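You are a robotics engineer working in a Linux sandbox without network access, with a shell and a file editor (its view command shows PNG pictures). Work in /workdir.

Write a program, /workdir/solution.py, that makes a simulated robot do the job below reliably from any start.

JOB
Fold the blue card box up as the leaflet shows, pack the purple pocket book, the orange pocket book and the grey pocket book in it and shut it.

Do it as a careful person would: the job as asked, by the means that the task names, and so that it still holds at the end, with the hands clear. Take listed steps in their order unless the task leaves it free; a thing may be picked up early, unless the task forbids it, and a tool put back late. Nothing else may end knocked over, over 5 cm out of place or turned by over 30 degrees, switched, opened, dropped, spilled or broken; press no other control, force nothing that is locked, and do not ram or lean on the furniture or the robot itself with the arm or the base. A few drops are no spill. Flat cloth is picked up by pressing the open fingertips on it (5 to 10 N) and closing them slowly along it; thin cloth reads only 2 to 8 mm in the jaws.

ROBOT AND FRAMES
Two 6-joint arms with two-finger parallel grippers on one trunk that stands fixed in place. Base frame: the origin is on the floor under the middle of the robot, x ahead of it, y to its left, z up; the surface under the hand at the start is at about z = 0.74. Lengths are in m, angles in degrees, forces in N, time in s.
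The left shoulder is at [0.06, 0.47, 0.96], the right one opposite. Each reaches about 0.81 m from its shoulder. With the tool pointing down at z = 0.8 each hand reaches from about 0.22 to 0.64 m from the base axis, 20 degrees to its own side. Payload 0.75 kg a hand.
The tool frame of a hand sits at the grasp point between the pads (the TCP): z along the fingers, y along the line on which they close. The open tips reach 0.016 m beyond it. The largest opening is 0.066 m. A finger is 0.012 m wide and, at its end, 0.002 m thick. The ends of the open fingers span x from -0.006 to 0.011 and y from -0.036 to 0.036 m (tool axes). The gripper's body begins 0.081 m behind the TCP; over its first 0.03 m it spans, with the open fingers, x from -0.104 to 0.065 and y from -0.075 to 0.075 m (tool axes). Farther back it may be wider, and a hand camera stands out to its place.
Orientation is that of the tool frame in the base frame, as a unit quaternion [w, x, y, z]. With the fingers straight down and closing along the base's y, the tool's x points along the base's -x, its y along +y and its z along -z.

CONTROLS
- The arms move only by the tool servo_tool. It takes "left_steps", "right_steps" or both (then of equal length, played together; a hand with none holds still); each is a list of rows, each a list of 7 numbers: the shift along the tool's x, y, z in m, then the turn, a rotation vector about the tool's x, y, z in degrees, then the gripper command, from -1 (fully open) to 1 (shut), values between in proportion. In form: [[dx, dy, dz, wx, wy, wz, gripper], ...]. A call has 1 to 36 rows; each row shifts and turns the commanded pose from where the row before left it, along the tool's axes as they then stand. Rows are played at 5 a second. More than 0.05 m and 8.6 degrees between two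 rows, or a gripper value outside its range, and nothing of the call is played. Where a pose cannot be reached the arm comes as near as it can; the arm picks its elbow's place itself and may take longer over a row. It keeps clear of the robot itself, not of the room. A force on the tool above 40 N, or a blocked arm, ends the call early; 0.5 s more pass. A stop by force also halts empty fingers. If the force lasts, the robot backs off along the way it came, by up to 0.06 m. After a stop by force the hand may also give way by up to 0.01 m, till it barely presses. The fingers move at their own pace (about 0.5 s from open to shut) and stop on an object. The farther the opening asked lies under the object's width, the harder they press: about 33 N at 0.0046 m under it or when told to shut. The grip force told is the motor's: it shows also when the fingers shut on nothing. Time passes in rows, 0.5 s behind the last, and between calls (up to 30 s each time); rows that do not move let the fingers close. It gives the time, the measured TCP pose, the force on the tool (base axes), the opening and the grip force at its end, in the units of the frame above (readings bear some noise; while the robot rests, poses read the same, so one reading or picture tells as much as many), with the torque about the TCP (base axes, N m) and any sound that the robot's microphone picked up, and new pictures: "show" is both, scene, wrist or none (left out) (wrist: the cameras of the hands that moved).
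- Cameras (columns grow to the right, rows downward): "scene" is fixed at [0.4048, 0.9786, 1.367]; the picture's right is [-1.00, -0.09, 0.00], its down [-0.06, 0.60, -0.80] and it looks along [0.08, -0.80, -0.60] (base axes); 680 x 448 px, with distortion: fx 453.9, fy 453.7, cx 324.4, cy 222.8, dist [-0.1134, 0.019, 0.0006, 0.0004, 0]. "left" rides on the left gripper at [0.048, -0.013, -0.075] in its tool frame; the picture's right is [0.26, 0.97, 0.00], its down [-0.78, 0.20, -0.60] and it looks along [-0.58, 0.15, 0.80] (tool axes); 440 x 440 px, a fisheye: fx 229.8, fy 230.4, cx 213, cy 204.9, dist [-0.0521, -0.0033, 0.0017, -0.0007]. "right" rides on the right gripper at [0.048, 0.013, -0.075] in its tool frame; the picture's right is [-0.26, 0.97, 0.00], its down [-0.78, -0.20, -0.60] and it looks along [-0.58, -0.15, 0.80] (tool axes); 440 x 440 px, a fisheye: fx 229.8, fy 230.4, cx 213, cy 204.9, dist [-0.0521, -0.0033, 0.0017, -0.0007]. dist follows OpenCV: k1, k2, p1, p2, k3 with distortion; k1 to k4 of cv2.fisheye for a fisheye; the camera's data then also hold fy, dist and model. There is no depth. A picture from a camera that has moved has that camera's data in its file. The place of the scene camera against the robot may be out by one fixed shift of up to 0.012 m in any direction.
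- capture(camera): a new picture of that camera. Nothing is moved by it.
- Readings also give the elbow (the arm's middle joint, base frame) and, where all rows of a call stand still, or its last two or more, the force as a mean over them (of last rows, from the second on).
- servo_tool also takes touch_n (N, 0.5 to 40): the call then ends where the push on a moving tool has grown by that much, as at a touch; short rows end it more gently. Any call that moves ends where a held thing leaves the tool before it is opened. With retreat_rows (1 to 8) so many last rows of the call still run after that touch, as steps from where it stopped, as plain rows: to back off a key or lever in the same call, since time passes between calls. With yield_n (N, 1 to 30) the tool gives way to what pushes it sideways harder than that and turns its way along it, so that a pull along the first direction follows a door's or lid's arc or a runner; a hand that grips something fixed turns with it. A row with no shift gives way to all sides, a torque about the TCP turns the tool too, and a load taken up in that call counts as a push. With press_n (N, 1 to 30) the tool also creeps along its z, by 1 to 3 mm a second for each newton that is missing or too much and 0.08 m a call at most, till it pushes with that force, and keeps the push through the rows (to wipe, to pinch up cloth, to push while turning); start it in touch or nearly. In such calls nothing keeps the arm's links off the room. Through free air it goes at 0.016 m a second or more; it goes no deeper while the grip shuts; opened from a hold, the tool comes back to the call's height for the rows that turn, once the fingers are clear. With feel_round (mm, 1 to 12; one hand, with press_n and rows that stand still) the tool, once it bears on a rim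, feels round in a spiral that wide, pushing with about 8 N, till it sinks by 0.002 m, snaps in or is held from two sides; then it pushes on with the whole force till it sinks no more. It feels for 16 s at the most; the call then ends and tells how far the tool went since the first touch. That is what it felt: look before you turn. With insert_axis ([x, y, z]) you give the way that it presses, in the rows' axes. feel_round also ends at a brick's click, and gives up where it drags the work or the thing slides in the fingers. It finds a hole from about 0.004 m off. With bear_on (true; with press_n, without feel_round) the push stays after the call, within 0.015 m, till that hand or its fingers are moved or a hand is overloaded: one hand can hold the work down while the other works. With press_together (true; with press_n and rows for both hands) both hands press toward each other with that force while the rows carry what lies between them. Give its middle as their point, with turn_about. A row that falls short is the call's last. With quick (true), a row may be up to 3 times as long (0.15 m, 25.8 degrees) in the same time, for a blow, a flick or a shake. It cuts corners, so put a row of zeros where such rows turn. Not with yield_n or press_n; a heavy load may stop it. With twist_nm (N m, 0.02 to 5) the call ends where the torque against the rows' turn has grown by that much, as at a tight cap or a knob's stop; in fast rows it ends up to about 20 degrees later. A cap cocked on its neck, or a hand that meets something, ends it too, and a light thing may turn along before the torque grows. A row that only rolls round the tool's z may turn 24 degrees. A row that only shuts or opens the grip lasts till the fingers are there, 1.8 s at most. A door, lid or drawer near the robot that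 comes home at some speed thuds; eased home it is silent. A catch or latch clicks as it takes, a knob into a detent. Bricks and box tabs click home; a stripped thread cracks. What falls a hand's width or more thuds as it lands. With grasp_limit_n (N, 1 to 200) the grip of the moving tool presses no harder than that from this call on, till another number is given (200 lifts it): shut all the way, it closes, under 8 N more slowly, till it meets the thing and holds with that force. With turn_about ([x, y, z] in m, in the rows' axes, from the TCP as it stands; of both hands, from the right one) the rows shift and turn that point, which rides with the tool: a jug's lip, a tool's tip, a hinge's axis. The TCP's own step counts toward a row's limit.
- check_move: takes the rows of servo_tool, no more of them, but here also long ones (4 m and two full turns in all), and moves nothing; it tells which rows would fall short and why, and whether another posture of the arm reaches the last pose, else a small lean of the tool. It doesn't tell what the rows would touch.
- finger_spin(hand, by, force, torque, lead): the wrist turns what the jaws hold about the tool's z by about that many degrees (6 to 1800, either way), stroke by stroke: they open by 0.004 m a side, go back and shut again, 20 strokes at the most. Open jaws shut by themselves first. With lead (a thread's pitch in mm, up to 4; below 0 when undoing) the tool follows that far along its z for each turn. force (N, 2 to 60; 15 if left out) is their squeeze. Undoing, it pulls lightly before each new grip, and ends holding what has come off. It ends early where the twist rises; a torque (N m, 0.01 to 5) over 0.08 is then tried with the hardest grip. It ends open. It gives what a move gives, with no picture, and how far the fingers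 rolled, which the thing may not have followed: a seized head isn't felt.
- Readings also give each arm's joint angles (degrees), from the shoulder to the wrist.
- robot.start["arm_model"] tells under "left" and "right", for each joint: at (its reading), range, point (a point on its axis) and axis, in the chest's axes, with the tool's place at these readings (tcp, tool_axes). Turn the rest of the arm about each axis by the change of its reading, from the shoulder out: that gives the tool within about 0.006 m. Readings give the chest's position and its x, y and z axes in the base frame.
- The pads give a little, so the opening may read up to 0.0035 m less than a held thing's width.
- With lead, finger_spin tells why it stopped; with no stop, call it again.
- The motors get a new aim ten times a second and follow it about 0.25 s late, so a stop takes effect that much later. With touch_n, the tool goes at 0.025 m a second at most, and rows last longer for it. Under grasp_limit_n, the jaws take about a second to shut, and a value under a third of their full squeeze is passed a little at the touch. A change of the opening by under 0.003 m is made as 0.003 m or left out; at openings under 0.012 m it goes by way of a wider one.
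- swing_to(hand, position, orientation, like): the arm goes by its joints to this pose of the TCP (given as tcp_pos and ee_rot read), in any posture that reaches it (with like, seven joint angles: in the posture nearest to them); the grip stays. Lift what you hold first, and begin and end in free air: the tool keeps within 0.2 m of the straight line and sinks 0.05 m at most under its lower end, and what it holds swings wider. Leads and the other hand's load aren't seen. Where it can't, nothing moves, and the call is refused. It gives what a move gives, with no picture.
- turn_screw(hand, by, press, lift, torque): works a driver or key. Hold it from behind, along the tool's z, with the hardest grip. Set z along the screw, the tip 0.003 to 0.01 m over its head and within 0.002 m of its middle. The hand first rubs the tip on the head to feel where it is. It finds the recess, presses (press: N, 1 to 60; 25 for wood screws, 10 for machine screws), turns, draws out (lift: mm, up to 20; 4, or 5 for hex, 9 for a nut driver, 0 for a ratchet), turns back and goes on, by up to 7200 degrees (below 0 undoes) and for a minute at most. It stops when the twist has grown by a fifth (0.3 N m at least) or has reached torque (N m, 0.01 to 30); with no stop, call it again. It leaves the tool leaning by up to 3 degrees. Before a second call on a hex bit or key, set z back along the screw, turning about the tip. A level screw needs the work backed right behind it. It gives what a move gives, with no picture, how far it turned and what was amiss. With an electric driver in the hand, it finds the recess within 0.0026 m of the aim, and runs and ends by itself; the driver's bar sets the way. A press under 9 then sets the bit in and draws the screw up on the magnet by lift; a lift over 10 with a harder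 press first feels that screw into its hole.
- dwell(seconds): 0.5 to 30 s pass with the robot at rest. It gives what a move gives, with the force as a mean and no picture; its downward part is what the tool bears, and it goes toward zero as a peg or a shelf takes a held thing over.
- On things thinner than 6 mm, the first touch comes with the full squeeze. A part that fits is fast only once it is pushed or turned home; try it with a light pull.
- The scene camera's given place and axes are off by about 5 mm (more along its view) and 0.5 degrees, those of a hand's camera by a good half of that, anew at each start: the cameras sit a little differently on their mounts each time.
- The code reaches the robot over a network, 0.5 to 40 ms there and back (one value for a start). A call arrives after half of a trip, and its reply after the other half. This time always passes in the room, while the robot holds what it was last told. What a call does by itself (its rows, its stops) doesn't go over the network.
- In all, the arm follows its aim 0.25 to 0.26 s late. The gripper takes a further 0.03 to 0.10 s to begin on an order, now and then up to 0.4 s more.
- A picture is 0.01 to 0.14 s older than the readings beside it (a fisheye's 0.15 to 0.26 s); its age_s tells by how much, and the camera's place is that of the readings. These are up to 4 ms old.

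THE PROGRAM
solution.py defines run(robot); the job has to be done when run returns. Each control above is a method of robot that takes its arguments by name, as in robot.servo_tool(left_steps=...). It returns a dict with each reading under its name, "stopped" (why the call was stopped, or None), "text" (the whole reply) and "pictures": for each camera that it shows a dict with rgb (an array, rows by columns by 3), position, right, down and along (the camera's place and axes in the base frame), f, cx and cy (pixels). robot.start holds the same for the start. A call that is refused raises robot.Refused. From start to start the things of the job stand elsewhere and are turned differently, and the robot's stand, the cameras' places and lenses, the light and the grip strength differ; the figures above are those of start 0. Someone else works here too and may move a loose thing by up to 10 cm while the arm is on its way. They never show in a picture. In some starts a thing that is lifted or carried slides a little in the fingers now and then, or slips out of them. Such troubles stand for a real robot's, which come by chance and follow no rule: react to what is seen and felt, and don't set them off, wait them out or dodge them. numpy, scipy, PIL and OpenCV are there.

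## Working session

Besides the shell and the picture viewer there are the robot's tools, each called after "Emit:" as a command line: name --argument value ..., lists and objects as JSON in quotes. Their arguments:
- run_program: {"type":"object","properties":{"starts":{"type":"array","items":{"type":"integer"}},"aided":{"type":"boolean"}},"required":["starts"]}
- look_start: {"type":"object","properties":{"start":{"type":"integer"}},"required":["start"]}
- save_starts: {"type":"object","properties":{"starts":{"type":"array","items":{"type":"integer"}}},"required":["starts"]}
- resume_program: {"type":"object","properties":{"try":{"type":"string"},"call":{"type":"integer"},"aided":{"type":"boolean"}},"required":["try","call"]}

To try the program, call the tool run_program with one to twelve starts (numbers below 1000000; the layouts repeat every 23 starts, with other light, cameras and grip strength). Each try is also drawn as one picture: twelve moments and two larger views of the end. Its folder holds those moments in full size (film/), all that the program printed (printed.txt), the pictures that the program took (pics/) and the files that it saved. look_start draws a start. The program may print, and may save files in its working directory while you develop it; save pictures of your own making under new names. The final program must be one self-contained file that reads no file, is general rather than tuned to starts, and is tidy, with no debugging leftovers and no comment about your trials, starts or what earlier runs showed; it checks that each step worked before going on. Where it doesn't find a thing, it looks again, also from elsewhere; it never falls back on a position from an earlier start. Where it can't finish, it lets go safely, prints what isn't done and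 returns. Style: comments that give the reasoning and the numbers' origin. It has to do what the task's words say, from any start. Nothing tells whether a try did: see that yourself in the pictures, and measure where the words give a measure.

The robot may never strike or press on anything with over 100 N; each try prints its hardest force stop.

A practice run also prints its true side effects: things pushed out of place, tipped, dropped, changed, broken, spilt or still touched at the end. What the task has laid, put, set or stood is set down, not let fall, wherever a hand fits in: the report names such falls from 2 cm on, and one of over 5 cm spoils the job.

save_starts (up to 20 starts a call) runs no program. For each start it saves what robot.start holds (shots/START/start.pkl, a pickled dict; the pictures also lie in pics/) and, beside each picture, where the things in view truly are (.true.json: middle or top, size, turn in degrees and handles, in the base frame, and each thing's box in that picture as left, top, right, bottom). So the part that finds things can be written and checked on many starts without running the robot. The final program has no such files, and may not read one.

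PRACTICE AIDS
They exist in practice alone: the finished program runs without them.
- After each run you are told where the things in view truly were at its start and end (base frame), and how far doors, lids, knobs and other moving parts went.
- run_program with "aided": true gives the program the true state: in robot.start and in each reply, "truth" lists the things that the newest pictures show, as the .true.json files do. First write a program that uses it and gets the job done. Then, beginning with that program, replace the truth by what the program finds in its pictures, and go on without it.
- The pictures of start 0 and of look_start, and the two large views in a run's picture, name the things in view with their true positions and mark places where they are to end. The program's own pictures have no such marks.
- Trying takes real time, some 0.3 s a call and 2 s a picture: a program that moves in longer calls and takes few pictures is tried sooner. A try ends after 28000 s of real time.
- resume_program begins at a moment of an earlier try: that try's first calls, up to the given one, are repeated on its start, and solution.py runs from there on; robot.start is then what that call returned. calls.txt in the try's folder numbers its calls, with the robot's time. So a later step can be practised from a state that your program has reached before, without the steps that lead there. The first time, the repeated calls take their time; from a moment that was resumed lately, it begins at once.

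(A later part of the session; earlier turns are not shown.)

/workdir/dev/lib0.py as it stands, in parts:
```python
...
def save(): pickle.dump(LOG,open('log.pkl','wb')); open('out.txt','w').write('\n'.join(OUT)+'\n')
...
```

View /workdir/runs/130_start200/film.png

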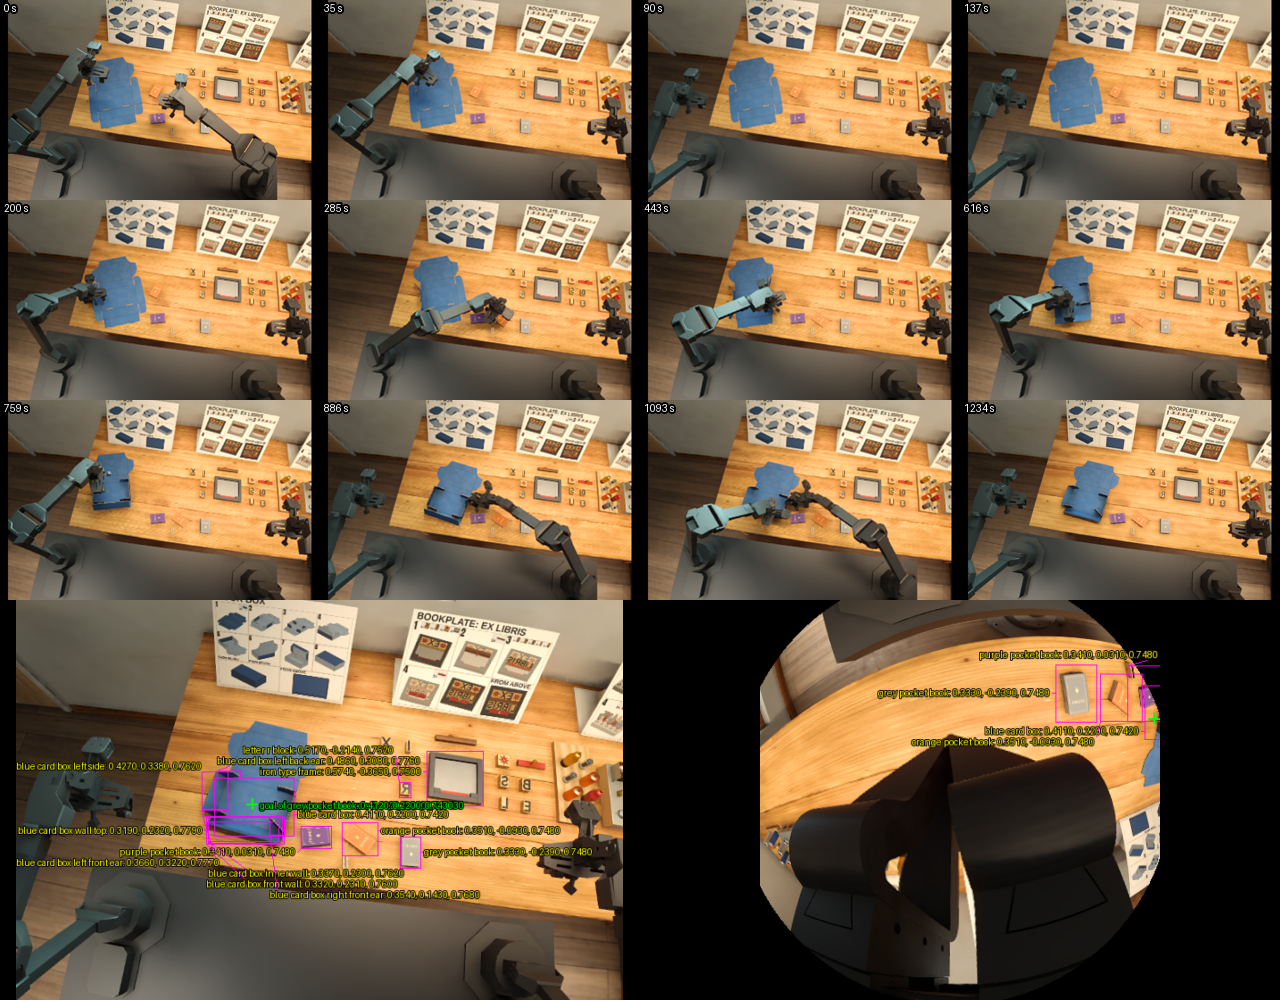

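```bash
cd /workdir; python3 -c "
from PIL import Image, ImageDraw
ns=[436,457,474,499,512,551,622,638,656,720,783]
W=Image.new('RGB',(440*4,440*3))
for i,n in enumerate(ns):
    im=Image.open('runs/130_start200/pics/%03d_left.png'%n).convert('RGB'); ImageDraw.Draw(im).text((5,5),str(n),fill='yellow'); W.paste(im,(440*(i%4),440*(i//4)))
W.save('v/a.png')"; grep -n -v servo_tool runs/130_start200/calls.txt | tail -n 20; cat o3.py; cat off.py | head -n 120; cat dev/f2.py; cat mk.py
```

```text
3:3 4.9 s capture
108:108 196.9 s dwell
127:127 227.5 s dwell
143:143 256.5 s dwell
239:239 397.9 s dwell
259:259 429.5 s dwell
280:280 466.5 s dwell
300:300 506.1 s dwell
321:321 546.4 s dwell
340:340 583.2 s dwell
366:366 623.7 s dwell
383:383 649.5 s dwell
403:403 681.5 s dwell
420:420 710.5 s dwell
444:444 750.0 s dwell
578:578 968.1 s dwell
595:595 996.9 s dwell
exec(open('off.py').read())
import sys
O=Off('runs/126_start183',on_table(397,185,-86))
ang={'left side':91.5,'right side':91.5,'left front ear':90,'left back ear':86,'right front ear':90,'right back ear':86,'wall top':90,'front wall':90,'inner wall':90}
box=Box(on_table(449,247,-130),ang)
c=O.look(752); b,a=match_box(c,box,{},30,8); box,k=fit_box(c,b,{})
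print(round(a,2),k,box.place[:2,3],round(yaw_of(box.place),1))
P=object.__new__(Packer); P.left,P.right=O.arm,O.right; P.box=box; P.aboard={}; P.locked=True; P.link=O.link
T=pickle.load(open('v/tables2.pkl','rb')); td,_,books=next(v for k,v in T.items() if k%23==183%23); P.books=dict(books); P.table=object.__new__(Table); P.table.__dict__.update(td)
print({k:(v[:2,3].round(),round(yaw_of(v))) for k,v in books.items()})
goal=box.place@pose(p=(-55,8,CARD)); book=on_table(469,-91,yaw_of(books['purple']))
for n,arm in ((757,O.right),(763,O.arm),(768,O.right),(773,O.arm)):
    found,score=find_book(O.look(n,50,arm),'purple',book,30); P.books['purple']=found
    try: legs=[P.plan_leg(found,goal,True)]
    except TypeError: legs=[P.plan_leg(t,found,goal,True) for t in ((P.left,P.right),[arm])]
    print(arm.name,found[:2,3].round(1),round(yaw_of(found),1),round(score,2),[leg and (leg[0].name,len(leg[2]),leg[2][-1][:2,3].round()) for leg in legs])
if len(sys.argv)>1: make(O,box,'    J.see(); J.pack(); J.fold_lid_edges(); J.shut()\n')
# offline replay of a clean run's left-hand pictures
exec(open('/workdir/L.py').read())
from PIL import Image
import os
def pic(d,n,c='left'):
    p=json.load(open(f'{d}/pics/{n:03d}_{c}.json')); p['rgb']=np.array(Image.open(f'{d}/pics/{n:03d}_{c}.png').convert('RGB')); return p
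def numbers(d,c='left'): return sorted(int(os.path.basename(f).split('_')[0]) for f in glob.glob(f'{d}/pics/*_{c}.png'))
class Off:
    def __init__(s,d,place):
        i=int(d.split('start')[-1]); s.d=d; r=R(); r.start=start(i); link=R(); link.robot=r; link.reply=dict(r.start); link.arms={}
        s.arm,s.right=arms=Arm(link,'left'),Arm(link,'right'); s.link=link; places=[]
        for arm in arms:
            views,tips=[],[]
            for n in numbers(d,arm.name)[1:9]:
                c=s.look(n,50,arm); _,rough=match_blank(c,place[:2,3],vec(110,110),yaw_of(place)+np.arange(-12,13,2)); seen,info,ag=fit_blank(c,rough)
                if ag>120: views.append((c,seen,info)); tips+=find_tips(c,arm.mount)
            place,mis=calibrate(arm,views,tips,place); places.append(place); print(len(views),len(tips),mis,arm.offsets,place[:2,3],yaw_of(place))
        levers=[np.radians(np.cross(Z,T[:3,3]-arm.shoulder))[:2] for arm,T in zip(arms,places)]
        turns=np.linalg.solve(np.column_stack([levers[0],-levers[1]]),(places[1]-places[0])[:2,3])
        for arm,turn in zip(arms,turns): arm.offsets[0]+=arm.sign*turn
    def look(s,n,o=65.9,arm=None):
        arm=arm or s.arm; a=arm.name; p=pic(s.d,n,a); T=Camera(p).pose@inverse(arm.given_mount); q=arm.joints(T)
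        s.link.reply.update({a+'_joint angles':np.insert(q,2,0),a+'_tcp_pos':T[:3,3]/1000,a+'_opening':o/1000,'pictures':{a:p}})
        s.link.call=lambda *a,**k:s.link.reply; return arm.look()
def overlay(c,box,n=''):
    im=np.ascontiguousarray(c.raw.astype(np.uint8))
    for k in box.corners(): cv2.polylines(im,[c.project(apply(box.place,k)).astype(np.int32)],True,(255,0,0),1)
    cv2.putText(im,str(n),(5,425),0,0.8,(255,255,255),2); return im
def make(O,box,main,**d):
    "dev solution that resumes a clean run from an offline calibration"
    i=int(O.d.split('start')[-1]); T=pickle.load(open('v/tables2.pkl','rb')); table,_,books=next(v for k,v in T.items() if k%23==i%23)
    right=O.right
    S=dict(n=0,arms={a.name:{k:v for k,v in a.__dict__.items() if k!='link'} for a in (O.arm,right)},extra=dict(d={**dict(books=dict(books),aboard={},locked=False),**d},box=dict(box.__dict__),table=table))
    s=''.join(open(f).read() for f in sorted(glob.glob('src/*.py')))+open('dev/harness.py').read()+open('dev/hooks.py').read()
    s+='RESUME=%r\n'%base64.b64encode(zlib.compress(pickle.dumps(S)))
    s+='def main(robot):\n    J=revive(robot,Packer); BENCH.append(J); J.left.take_stock(); J.right.take_stock()\n'+main
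    open('solution.py','w').write(s)
def main(robot):
    J=revive(robot,Packer) if RESUME else Packer(robot); go=not RESUME; BENCH.append(J)
    for name,(_,f) in zip('found sides ears locked packed flap shut'.split(),STEPS):
        if go:
            f(J); J.mark(name)
            if name==UNTIL: return
        go=go or name=={'front':'ears','rolled':'ears','left side':'found','right side':'found'}.get(FROM,FROM)
    J.get_clear(); J.left.park(); J.right.park()
import sys,glob,pickle,base64,zlib,os
# [UNTIL=x] mk.py experiment [run_dir checkpoint]
s=''.join(open(f).read() for f in sorted(glob.glob(os.environ.get('SRC','src')+'/*.py')))+open('dev/harness.py').read()+open('dev/hooks.py').read()
s+='UNTIL=%r\n'%os.environ.get('UNTIL')
if len(sys.argv)>2:
    d=glob.glob('runs/'+sys.argv[2]+'*')[0]
    if sys.argv[3].isdigit():
        e=[e for e in pickle.load(open(f'{d}/log.pkl','rb')) if e['n']==int(sys.argv[3])][0]
        S=dict(n=e['n'],arms={k:v['all'] for k,v in e['arms'].items()},extra=dict(**e['bench'],table=pickle.load(open(f'{d}/table.pkl','rb')))); sys.argv[3]=sys.argv[4]
    else: S=pickle.load(open(f'{d}/states.pkl','rb'))[sys.argv[3]]
    s+='FROM=%r\nRESUME=%r\n'%(sys.argv[3],base64.b64encode(zlib.compress(pickle.dumps(S)))); print('resume',d,'call',S['n'])
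else: s+='RESUME=FROM=None\n'
open('solution.py','w').write(s+open(sys.argv[1]).read())
```

View /workdir/v/a.png

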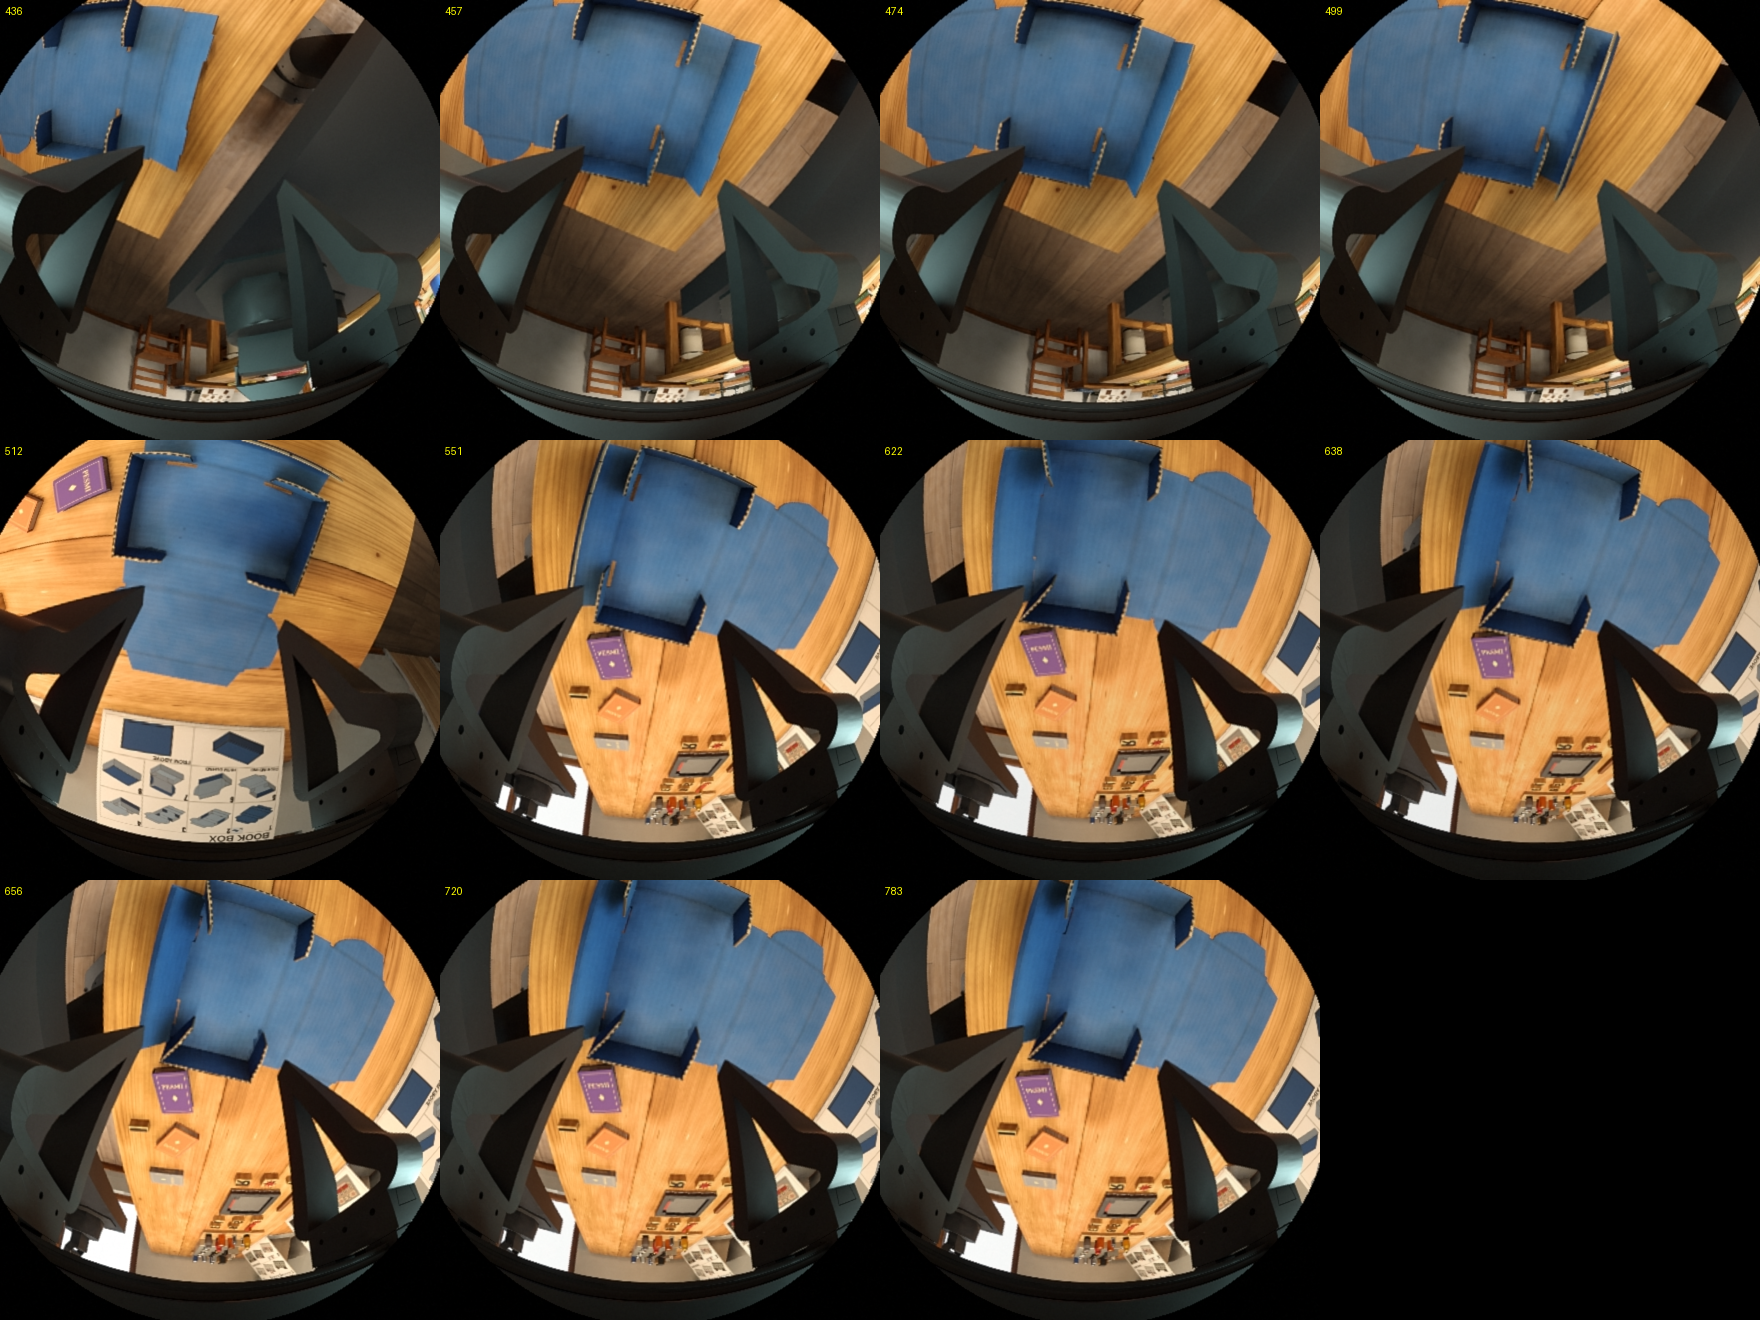

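```bash
cd /workdir; cat dev/harness.py dev/hooks.py; UNTIL=locked python3 mk.py dev/f2.py
```

```text
# ---- dev harness
import pickle, traceback, base64, zlib, time
np.set_printoptions(precision=2,suppress=True,linewidth=170)
BENCH=[];LOG=[];OUT=[];STATES={}
def say(*a): OUT.append('#%d '%Link.n+' '.join(str(x) for x in a))
Link.n=0
_call=Link.call
def _logged(self,control,**kw):
    r=_call(self,control,**kw); Link.n+=1
    for l in r['text'].split('\n'):
        if re.search('sound|click|thud|heard|microph',l): say('SOUND',l[:120])
    LOG.append(dict(bench=BENCH[0].state() if BENCH else None,n=Link.n,control=control,kw=kw,r=r,arms={k:dict(off=a.offsets,mount=a.mount,cmd=a.command,all=pickle.loads(pickle.dumps({k:v for k,v in a.__dict__.items() if k!='link'}))) for k,a in getattr(self,'arms',{}).items()}))
    return r
Link.call=_logged
_ai=Arm.__init__
def _arm_init(self,link,name):
    _ai(self,link,name); link.__dict__.setdefault('arms',{})[name]=self
Arm.__init__=_arm_init
def tru(link):
    return {t['name'].replace('blue card box','').strip() or 'box':t for t in link.reply.get('truth',[])}
SHORT={'left side':'LS','right side':'RS','left front ear':'LFE','right front ear':'RFE','left back ear':'LBE','right back ear':'RBE','front wall':'FW','wall top':'WT','inner wall':'IW','back wall':'BW','lid':'LID','lid flap':'FL','left lid wing':'LW','right lid wing':'RW'}
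def angles(link):
    T=tru(link); s=' '.join('%s=%g'%(v,T[k]['now']) for k,v in SHORT.items() if k in T and abs(T[k]['now'])>0.4)
    b=T.get('box')
    return s+(' | box %s %g tilt %s'%(b['centre'],b['yaw'],b.get('tilt')) if b else ' | no box')
def checkpoint(name,link,**extra):
    STATES[name]=dict(n=Link.n,arms={k:{a:b for a,b in v.__dict__.items() if a!='link'} for k,v in link.arms.items()},extra=extra)
    STATES[name]=pickle.loads(pickle.dumps(STATES[name])); say('checkpoint',name)
def restore(robot):
    S=pickle.loads(zlib.decompress(base64.b64decode(RESUME))); link=Link(robot); Link.n=S['n']; link.arms={}
    for k,d in S['arms'].items():
        a=Arm.__new__(Arm); a.push=np.zeros(3); a.__dict__.update(d); a.link=link; link.arms[k]=a; a.__dict__.setdefault('sent',a.forward(a.command)); a.__dict__.setdefault('checks',20)
    return link,S['extra']
def run(robot):
    try: main(robot)
    except Exception: say(traceback.format_exc()); print('EXC')
    if BENCH and BENCH[0].table: pickle.dump(dict(BENCH[0].table.__dict__),open('table.pkl','wb'))
    pickle.dump(LOG,open('log.pkl','wb')); pickle.dump(STATES,open('states.pkl','wb')); open('out.txt','w').write('\n'.join(OUT)+'\n')
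def rep(arm,box,tag,show='none'):
    g=float(np.clip(1-2*arm.opening/WIDE,-1,1))
    if show!='none': arm.link.call('servo_tool',show=show,**{arm.name+'_steps':[[0.]*6+[g]]})
    r=arm.link.reply; T=inverse(box)@arm.pose(); o=r[arm.name+'_opening']*1000
    f=lambda v:np.round(v,1)
    say(tag,'tips',f(apply(T,TIP+(0,-o/2,0))),f(apply(T,TIP+(0,o/2,0))),'open %.1f'%o,r[arm.name+'_grasp_force'],'F',np.round(box[:3,:3].T@r.get(arm.name+'_mean force') if 'mean force' in r['text'] else box[:3,:3].T@r[arm.name+'_contact_force']),angles(arm.link))
def tbox(link,box,ref):
    t=tru(link)['box']; return on_table(*(box[:2,3]+np.array(t['centre'][:2])*1000-ref),yaw_of(box))

FLAT={}
def true_box(link,box):
    """dev: the box state from the truth"""
    T=tru(link); P=[];Q=[]
    for k in PANELS:
        if k in T: box.angles[k]=T[k]['now']
    box.place=np.eye(4)
    for k,t in T.items():
        if k in CENTRES: P.append(apply(box.frame(k if k!='box' else 'base'),CENTRES[k])[:2]); Q.append(np.array(t['centre'][:2])*1000)
    P=np.array(P);Q=np.array(Q);p=P-P.mean(0);q=Q-Q.mean(0)
    yaw=atan2((p[:,0]*q[:,1]-p[:,1]*q[:,0]).sum(),(p*q).sum())
    box.place=on_table(*(Q.mean(0)-rot_z(yaw)[:2,:2]@P.mean(0)),yaw)
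    return box
CENTRES={'front wall': (0.3, -88.6, 1.5), 'wall top': (0.1, -115.8, 1.5), 'inner wall': (-0.2, -143.0, 1.5), 'back wall': (-0.0, 87.6, 1.5), 'lid': (0.1, 171.2, 1.5), 'lid flap': (-0.2, 249.3, 1.5), 'left side': (-130.4, -0.2, 1.5), 'left front ear': (-130.7, -90.1, 1.5), 'left back ear': (-130.4, 87.4, 1.5), 'left lid wing': (-119.7, 174.1, 1.5), 'box': (0.0, 0.0, 1.5)}
for _k,_v in list(CENTRES.items()):
    if _k.startswith('left'): CENTRES['right'+_k[4:]]=(-_v[0],_v[1],_v[2])
def true_book(link,c):
    t=tru(link).get(c+' pocket book'); return None if t is None else pose(rot_z(t['yaw']),np.array(t['centre'])*1000-Z*8)
def _check_box(self,box,agreement,n):
    T=tru(self.link)
    if 'box' not in T: say('see %.2f %d'%(agreement,n),{SHORT[k]:round(v) for k,v in box.angles.items() if v}); return
    t=true_box(self.link,Box(np.eye(4),box.angles)); d=inverse(t.place)@box.place
    say('see %.2f %d'%(agreement,n),'err',np.round(d[:2,3],1),'%.1f'%yaw_of(d),' '.join('%s%+.0f'%(SHORT[k].lower(),box.angles[k]-t.angles[k]) for k in SHORT if abs(box.angles[k]-t.angles[k])>1.5),angles(self.link))
def _check_book(self,c,B,score):
    T=true_book(self.link,c)
    say(c,'%.2f'%score,B[:2,3].round(),*(() if T is None else ('err',(B-T)[:2,3].round(),round((yaw_of(B)-yaw_of(T)+90)%180-90))))
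def _rep(self,tag,C=np.eye(4),arm=None): rep(arm or self.left,self.box.place@C,tag)
def _mark(self,name):
    d={k:v for k,v in self.__dict__.items() if k not in ('link','left','right','box','table')}
    checkpoint(name,self.link,d=d,box=dict(self.box.__dict__),table=dict(self.table.__dict__))
def _state(self):
    return pickle.loads(pickle.dumps(dict(d={k:v for k,v in self.__dict__.items() if k not in ('link','left','right','box','table')},box=self.box and dict(self.box.__dict__))))
Bench.state=_state
Bench.check_box=_check_box; Bench.check_book=_check_book; Bench.rep=_rep; Bench.mark=_mark
def revive(robot,cls):
    link,ex=restore(robot); J=cls.__new__(cls); J.__dict__.update(ex['d']); J.link=link; J.left=link.arms['left']; J.right=link.arms['right']
    J.box=Box(**ex['box']); J.table=Table.__new__(Table); J.table.__dict__.update(ex['table'])
    if 0: J.table.firm=hull(np.vstack([J.table.firm[:,0]]+[apply(B,BOOK_CORNERS)[:,:2] for B in J.books.values()]))
    return J
```

Emit:
run_program --starts '[200,177]' --aided true

```text
start 200: the program ran to its end; ended at 1061 s after 636 calls; force stops 0; side effects: none; picture: runs/131_start200/film.png
truly, at the start (base frame, m): blue card box middle [0.428, 0.298, 0.741], turned -71.0 degrees; purple pocket book middle [0.341, 0.031, 0.748], turned 13.0 degrees; blue card box inside top [0.43, 0.299, 0.743], turned -71.0 degrees; orange pocket book middle [0.505, 0.063, 0.748], turned -110.0 degrees; grey pocket book middle [0.333, -0.239, 0.748], turned -87.0 degrees; letter i block middle [0.279, -0.06, 0.752], turned -82.0 degrees; blue card box right front ear middle [0.384, 0.146, 0.741], turned to -0.0 degrees (shut 90.0, open 0.0); blue card box front wall middle [0.344, 0.27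, 0.741], turned to -0.0 degrees (shut 90.0, open 0.0); blue card box back wall middle [0.512, 0.326, 0.741], turned to -0.0 degrees (shut 90.0, open 0.0); blue card box left side middle [0.386, 0.422, 0.741], turned to 0.0 degrees (shut 90.0, open 0.0); blue card box wall top middle [0.318, 0.262, 0.741], turned to -0.0 degrees (shut 90.0, open 0.0); blue card box left front ear middle [0.301, 0.393, 0.741], turned to -0.0 degrees (shut 90.0, open 0.0); blue card box left back ear middle [0.47, 0.45, 0.741], turned to 0.0 degrees (shut 90.0, open 0.0); blue card box inner wall middle [0.293, 0.253, 0.741], turned to -0.0 degrees (shut 90.0, open 0.0); letter r block middle [0.517, -0.214, 0.752], turned -90.0 degrees; blue card box right side middle [0.47, 0.174, 0.741], turned to 0.0 degrees (shut 90.0, open 0.0)
truly, at the end (base frame, m): blue card box middle [0.445, 0.186, 0.742], turned -101.0 degrees; purple pocket book middle [0.341, 0.031, 0.748], turned 13.0 degrees; blue card box inside top [0.446, 0.186, 0.743], turned -101.0 degrees; orange pocket book middle [0.349, -0.097, 0.748], turned 151.0 degrees; grey pocket book middle [0.333, -0.239, 0.748], turned -87.0 degrees; blue card box wall top middle [0.385, 0.198, 0.789], turned to 95.0 degrees (shut 90.0, open 0.0); blue card box inner wall middle [0.389, 0.197, 0.765], turned to 84.2 degrees (shut 90.0, open 0.0); blue card box front wall middle [0.382, 0.199, 0.766], turned to 89.4 degrees (shut 90.0, open 0.0); blue card box right front ear middle [0.37, 0.123, 0.765], turned to 89.6 degrees (shut 90.0, open 0.0); blue card box right back ear middle [0.49, 0.096, 0.765], turned to 87.2 degrees (shut 90.0, open 0.0); blue card box right side middle [0.424, 0.082, 0.766], turned to 91.6 degrees (shut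 90.0, open 0.0); blue card box left side middle [0.465, 0.29, 0.766], turned to 91.6 degrees (shut 90.0, open 0.0); blue card box left back ear middle [0.521, 0.251, 0.765], turned to 86.1 degrees (shut 90.0, open 0.0); blue card box back wall middle [0.531, 0.169, 0.742], turned to -0.2 degrees (shut 90.0, open 0.0); blue card box lid middle [0.613, 0.152, 0.742], turned to 0.0 degrees (shut 90.0, open 0.0); blue card box right lid wing middle [0.592, 0.034, 0.742], turned to 0.4 degrees (shut 90.0, open 0.0)
truly, parts that move: blue card box right front ear turns from 90 (shut) to 0 (open) degrees: -0 at the start, -68.5 to 151.4 on the way, 89.6 at the end; blue card box front wall turns from 90 (shut) to 0 (open) degrees: -0 at the start, -0.1 to 90 on the way, 89.4 at the end; blue card box back wall turns from 90 (shut) to 0 (open) degrees: -0 at the start, -0.7 to 1.6 on the way, -0.2 at the end; blue card box left side turns from 90 (shut) to 0 (open) degrees: 0 at the start, 0 to 157.6 on the way, 91.6 at the end; blue card box wall top turns from 90 (shut) to 0 (open) degrees: -0 at the start, -0 to 141.2 on the way, 95 at the end; blue card box left front ear turns from 90 (shut) to 0 (open) degrees: -0 at the start, -68 to 150.4 on the way, 89.6 at the end; blue card box left back ear turns from 90 (shut) to 0 (open) degrees: 0 at the start, -67.9 to 148.7 on the way, 86.1 at the end; blue card box inner wall turns from 90 (shut) to 0 (open) degrees: -0 at the start, -1.1 to 109.3 on the way, 84.2 at the end

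start 177: the program ran to its end; ended at 982 s after 574 calls; force stops 0; side effects: none; picture: runs/131_start177/film.png
truly, at the start (base frame, m): blue card box middle [0.428, 0.298, 0.741], turned -71.0 degrees; purple pocket book middle [0.341, 0.031, 0.748], turned 13.0 degrees; blue card box inside top [0.43, 0.299, 0.743], turned -71.0 degrees; orange pocket book middle [0.505, 0.063, 0.748], turned -110.0 degrees; grey pocket book middle [0.333, -0.239, 0.748], turned -87.0 degrees; letter i block middle [0.279, -0.06, 0.752], turned -82.0 degrees; blue card box left front ear middle [0.301, 0.393, 0.741], turned to -0.0 degrees (shut 90.0, open 0.0); blue card box front wall middle [0.344, 0.27, 0.741], turned to -0.0 degrees (shut 90.0, open 0.0); blue card box left side middle [0.386, 0.422, 0.741], turned to 0.0 degrees (shut 90.0, open 0.0); blue card box wall top middle [0.318, 0.262, 0.741], turned to -0.0 degrees (shut 90.0, open 0.0); blue card box inner wall middle [0.293, 0.253, 0.741], turned to -0.0 degrees (shut 90.0, open 0.0); blue card box left back ear middle [0.47, 0.45, 0.741], turned to 0.0 degrees (shut 90.0, open 0.0); blue card box back wall middle [0.512, 0.326, 0.741], turned to -0.0 degrees (shut 90.0, open 0.0); blue card box right front ear middle [0.384, 0.146, 0.741], turned to -0.0 degrees (shut 90.0, open 0.0); blue card box right side middle [0.47, 0.174, 0.741], turned to 0.0 degrees (shut 90.0, open 0.0); letter r block middle [0.517, -0.214, 0.752], turned -90.0 degrees
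truly, at the end (base frame, m): blue card box middle [0.399, 0.192, 0.742], turned -95.0 degrees; purple pocket book middle [0.341, 0.031, 0.748], turned 13.0 degrees; blue card box inside top [0.4, 0.191, 0.743], turned -95.0 degrees; orange pocket book middle [0.348, -0.094, 0.748], turned 151.0 degrees; grey pocket book middle [0.333, -0.239, 0.748], turned -87.0 degrees; blue card box wall top middle [0.338, 0.197, 0.789], turned to 95.0 degrees (shut 90.0, open 0.0); blue card box inner wall middle [0.342, 0.197, 0.765], turned to 84.2 degrees (shut 90.0, open 0.0); blue card box front wall middle [0.335, 0.198, 0.766], turned to 89.4 degrees (shut 90.0, open 0.0); blue card box right side middle [0.389, 0.086, 0.766], turned to 91.5 degrees (shut 90.0, open 0.0); blue card box right back ear middle [0.453, 0.107, 0.765], turned to 87.6 degrees (shut 90.0, open 0.0); blue card box left back ear middle [0.468, 0.264, 0.765], turned to 86.7 degrees (shut 90.0, open 0.0); blue card box left side middle [0.409, 0.297, 0.766], turned to 91.5 degrees (shut 90.0, open 0.0); blue card box back wall middle [0.486, 0.183, 0.742], turned to -0.3 degrees (shut 90.0, open 0.0); blue card box lid middle [0.569, 0.175, 0.742], turned to 0.1 degrees (shut 90.0, open 0.0); blue card box right lid wing middle [0.561, 0.056, 0.742], turned to 0.7 degrees (shut 90.0, open 0.0); blue card box left lid wing middle [0.583, 0.294, 0.742], turned to 0.4 degrees (shut 90.0, open 0.0)
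truly, parts that move: blue card box left front ear turns from 90 (shut) to 0 (open) degrees: -0 at the start, -68.8 to 150.2 on the way, 89.6 at the end; blue card box front wall turns from 90 (shut) to 0 (open) degrees: -0 at the start, -0.1 to 90.5 on the way, 89.4 at the end; blue card box left side turns from 90 (shut) to 0 (open) degrees: 0 at the start, 0 to 157.8 on the way, 91.5 at the end; blue card box wall top turns from 90 (shut) to 0 (open) degrees: -0 at the start, -0 to 139.2 on the way, 95 at the end; blue card box inner wall turns from 90 (shut) to 0 (open) degrees: -0 at the start, -1.2 to 108.9 on the way, 84.2 at the end; blue card box left back ear turns from 90 (shut) to 0 (open) degrees: 0 at the start, -68.8 to 149.1 on the way, 86.7 at the end; blue card box back wall turns from 90 (shut) to 0 (open) degrees: -0 at the start, -0.6 to 1.6 on the way, -0.3 at the end; blue card box right front ear turns from 90 (shut) to 0 (open) degrees: -0 at the start, -74.1 to 148.4 on the way, 89.6 at the end
```

```bash
cd /workdir; cp v/final_g.py solution.py; cat runs/130_start200/pics/551_left.json; echo; sed -n 470,590p runs/130_start200/calls.txt | awk '{printf "%s:%.1f(+%.1f) ", $1,$2,$2-p; p=$2}'; echo; echo; sed -n '/checkpoint front/,$p' runs/131_start200/out.txt | cut -c1-260
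```

```text
{"position": [0.3852, 0.2628, 1.0189], "right": [0.9825, 0.1747, -0.0646], "down": [0.1763, -0.761, 0.6244], "along": [0.0599, -0.6248, -0.7784], "f": 229.8, "cx": 213.0, "cy": 204.9, "fy": 230.4, "dist": [-0.0521, -0.0033, 0.0017, -0.0007], "model": "fisheye", "age_s": 0.222}
470:788.7(+788.7) 471:789.4(+0.7) 472:790.5(+1.1) 473:791.2(+0.7) 474:792.0(+0.8) 475:792.7(+0.7) 476:793.4(+0.7) 477:797.5(+4.1) 478:798.6(+1.1) 479:799.3(+0.7) 480:801.0(+1.7) 481:802.3(+1.3) 482:803.5(+1.2) 483:804.6(+1.1) 484:808.0(+3.4) 485:809.7(+1.7) 486:811.4(+1.7) 487:813.1(+1.7) 488:815.0(+1.9) 489:815.9(+0.9) 490:816.8(+0.9) 491:817.7(+0.9) 492:818.6(+0.9) 493:819.5(+0.9) 494:820.6(+1.1) 495:822.2(+1.6) 496:826.3(+4.1) 497:827.8(+1.5) 498:831.7(+3.9) 499:835.9(+4.2) 500:836.6(+0.7) 501:837.3(+0.7) 502:841.2(+3.9) 503:842.5(+1.3) 504:843.2(+0.7) 505:844.5(+1.3) 506:845.9(+1.4) 507:849.0(+3.1) 508:850.1(+1.1) 509:851.4(+1.3) 510:852.3(+0.9) 511:858.6(+6.3) 512:859.9(+1.3) 513:860.6(+0.7) 514:862.0(+1.4) 515:863.3(+1.3) 516:866.4(+3.1) 517:867.5(+1.1) 518:868.8(+1.3) 519:870.3(+1.5) 520:877.1(+6.8) 521:881.2(+4.1) 522:882.5(+1.3) 523:883.4(+0.9) 524:884.1(+0.7) 525:884.8(+0.7) 526:885.5(+0.7) 527:886.9(+1.4) 528:887.7(+0.8) 529:888.4(+0.7) 530:889.1(+0.7) 531:889.8(+0.7) 532:893.9(+4.1) 533:895.0(+1.1) 534:895.8(+0.8) 535:896.5(+0.7) 536:898.2(+1.7) 537:899.9(+1.7) 538:901.6(+1.7) 539:903.3(+1.7) 540:906.6(+3.3) 541:908.4(+1.8) 542:910.1(+1.7) 543:912.0(+1.9) 544:913.7(+1.7) 545:915.4(+1.7) 546:916.3(+0.9) 547:917.6(+1.3) 548:918.5(+0.9) 549:919.8(+1.3) 550:920.7(+0.9) 551:922.0(+1.3) 552:923.0(+1.0) 553:924.3(+1.3) 554:925.2(+0.9) 555:926.5(+1.3) 556:927.4(+0.9) 557:928.7(+1.3) 558:929.6(+0.9) 559:930.9(+1.3) 560:931.8(+0.9) 561:932.7(+0.9) 562:933.9(+1.2) 563:935.4(+1.5) 564:939.5(+4.1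) 565:941.4(+1.9) 566:945.5(+4.1) 567:949.7(+4.2) 568:950.4(+0.7) 569:951.1(+0.7) 570:952.8(+1.7) 571:954.9(+2.1) 572:955.6(+0.7) 573:956.8(+1.2) 574:957.5(+0.7) 575:960.1(+2.6) 576:960.9(+0.8) 577:964.6(+3.7) 578:968.1(+3.5) 579:969.6(+1.5) 580:971.7(+2.1) 581:973.2(+1.5) 582:974.1(+0.9) 583:975.4(+1.3) 584:976.1(+0.7) 585:976.9(+0.8) 586:978.4(+1.5) 587:980.3(+1.9) 588:981.0(+0.7) 589:981.7(+0.7) 590:982.8(+1.1) 

#569 checkpoint front
#569 slide [440.43 181.37] -103
#582 see 0.99 181 err [ 4.6 -0.6] -1.3 lfe+2 rfe+3 LS=91.9 RS=91.8 LFE=88.5 RFE=88.4 LBE=86.2 RBE=87.3 FW=47.2 WT=79.5 IW=0.6 | box [0.446, 0.186, 0.742] -101 tilt 0
#591 hold tips [90.1 23.2 46.3] [90.1 23.2 46.3] open 0.0 25.2 F [ 5. -2. 22.] RS=92 LFE=88.5 RFE=88.5 LBE=86.2 RBE=87.3 FW=47.2 WT=79.5 IW=0.6 | box [0.446, 0.186, 0.741] -101 tilt 0
#601 push tips [ 34.9 -66.1  37.5] [35.2 -0.1 37.6] open 66.0 0.3 F [ -5. -13.   3.] LS=91.9 RS=92 LFE=89.6 RFE=89.6 LBE=86.2 RBE=87.3 FW=88.5 WT=75.6 IW=0.6 | box [0.447, 0.186, 0.741] -101 tilt 0
#602 lean tips [ 35.8 -66.4  37.3] [ 35.5 -16.8  80.9] open 66.0 1.1 F [ 1. -3.  2.] LS=91.9 RS=92 LFE=89.5 RFE=89.6 LBE=86.2 RBE=87.3 FW=86.4 WT=73.9 IW=0.6 | box [0.447, 0.186, 0.741] -101 tilt 0
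#603 over tips [ 34.1 -66.3  35.9] [ 34.  -25.8  71.9] open 54.2 0.3 F [ 1. -1.  2.] LS=91.9 RS=92 LFE=89.5 RFE=89.6 LBE=86.2 RBE=87.3 FW=85.7 WT=73 IW=0.6 | box [0.448, 0.186, 0.741] -102 tilt 0
#604 wrap tips [ 33.4 -65.8  36.1] [ 34.2 -19.4  58.6] open 51.6 1.5 F [-3. -7.  2.] LS=91.9 RS=92 LFE=89.5 RFE=89.5 LBE=86.2 RBE=87.3 FW=87.1 WT=80.3 IW=5 | box [0.448, 0.186, 0.741] -102 tilt 0
#605 wrap tips [ 34.1 -63.9  36.1] [ 34.3 -17.8  40.8] open 46.3 1.3 F [-3. -7.  2.] LS=91.6 RS=91.6 LFE=89.6 RFE=89.6 LBE=86.2 RBE=87.3 FW=89.4 WT=97.9 IW=7.9 | box [0.449, 0.186, 0.741] -102 tilt 0
#606 wrap tips [ 33.1 -63.6  22.1] [ 33.1 -20.4  22.5] open 43.2 0.4 F [ 0. -1.  5.] LS=91.6 RS=91.6 LFE=89.6 RFE=89.6 LBE=86.2 RBE=87.3 FW=89.9 WT=98.7 IW=32.5 | box [0.451, 0.186, 0.741] -102 tilt 0
#607 wrap tips [ 32.5 -62.2   4.6] [ 32.4 -31.5   4.8] open 30.7 3.7 F [2. 4. 2.] LS=91.6 RS=91.6 LFE=89.6 RFE=89.6 LBE=86.2 RBE=87.3 FW=90 WT=98.9 IW=53.4 | box [0.451, 0.186, 0.741] -102 tilt 0
#609 shut tips [ 33.5 -60.7   5.8] [ 33.3 -37.9   4.7] open 22.8 27.1 F [ 2.  5. -4.] LS=91.6 RS=91.6 LFE=89.6 RFE=89.6 LBE=86.1 RBE=87.2 FW=88.6 WT=89.1 IW=73.2 | box [0.452, 0.185, 0.742] -102 tilt 0
#610 shut tips [ 35.6 -58.8   7.2] [ 35.5 -50.6   7.1] open 8.2 28.1 F [ 2.  5. -4.] LS=91.6 RS=91.6 LFE=89.6 RFE=89.6 LBE=86.1 RBE=87.2 FW=90 WT=70.8 IW=109.3 | box [0.452, 0.183, 0.743] -102 tilt 0
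#611 ease tips [ 34.4 -65.1   5.8] [ 34.3 -56.9   5.7] open 8.2 28.0 F [ 3.  7. -3.] LS=91.6 RS=91.6 LFE=89.6 RFE=89.6 LBE=86.1 RBE=87.2 FW=89.9 WT=71.5 IW=108.7 | box [0.446, 0.186, 0.742] -101 tilt 0
#612 ease tips [ 34.3 -65.6   5.7] [ 34.3 -57.2   5.7] open 8.4 20.5 F [ 3.  7. -3.] LS=91.6 RS=91.6 LFE=89.6 RFE=89.6 LBE=86.1 RBE=87.2 FW=89.9 WT=71.9 IW=108.3 | box [0.446, 0.186, 0.742] -101 tilt 0
#613 ease tips [ 34.4 -65.9   5.6] [ 34.4 -57.3   5.6] open 8.6 14.1 F [ 2.  5. -3.] LS=91.6 RS=91.6 LFE=89.6 RFE=89.6 LBE=86.1 RBE=87.2 FW=89.9 WT=73.2 IW=107 | box [0.446, 0.186, 0.742] -101 tilt 0
#614 ease tips [ 34.8 -66.    5.6] [ 34.7 -57.4   5.6] open 8.6 10.2 F [ 2.  4. -3.] LS=91.6 RS=91.6 LFE=89.6 RFE=89.6 LBE=86.1 RBE=87.2 FW=89.8 WT=75.4 IW=104.9 | box [0.446, 0.185, 0.742] -101 tilt 0
#615 SOUND heard: click, click
#615 ease tips [ 34.7 -66.3   5.3] [ 34.6 -57.4   5.3] open 8.9 7.6 F [ 3.  6. -3.] LS=91.6 RS=91.6 LFE=89.6 RFE=89.6 LBE=86.1 RBE=87.2 FW=89.6 WT=80.2 IW=100.2 | box [0.445, 0.186, 0.742] -101 tilt 0
#625 see 0.99 204 err [4.6 0.2] -1.2 ls-2 rs-2 fw-2 wt-9 iw+8 LS=91.6 RS=91.6 LFE=89.6 RFE=89.6 LBE=86.1 RBE=87.2 FW=89.5 WT=80.7 IW=98.3 | box [0.445, 0.186, 0.742] -101 tilt 0
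#625 checkpoint rolled
#631 ridge tips [-33.  -57.3  51.3] [ 32.5 -56.6  51.4] open 65.5 0.1 F [ 0.  1. 22.] LS=91.6 RS=91.6 LFE=89.6 RFE=89.6 LBE=86.1 RBE=87.2 FW=89.4 WT=95 IW=84.2 | box [0.446, 0.185, 0.742] -101 tilt 0
#636 see 0.99 143 err [ 4.5 -1.9] -1.4 ls-2 rs-2 wt-5 iw+6 LS=91.6 RS=91.6 LFE=89.6 RFE=89.6 LBE=86.1 RBE=87.2 FW=89.4 WT=95 IW=84.2 | box [0.445, 0.186, 0.742] -101 tilt 0
#636 checkpoint locked
```

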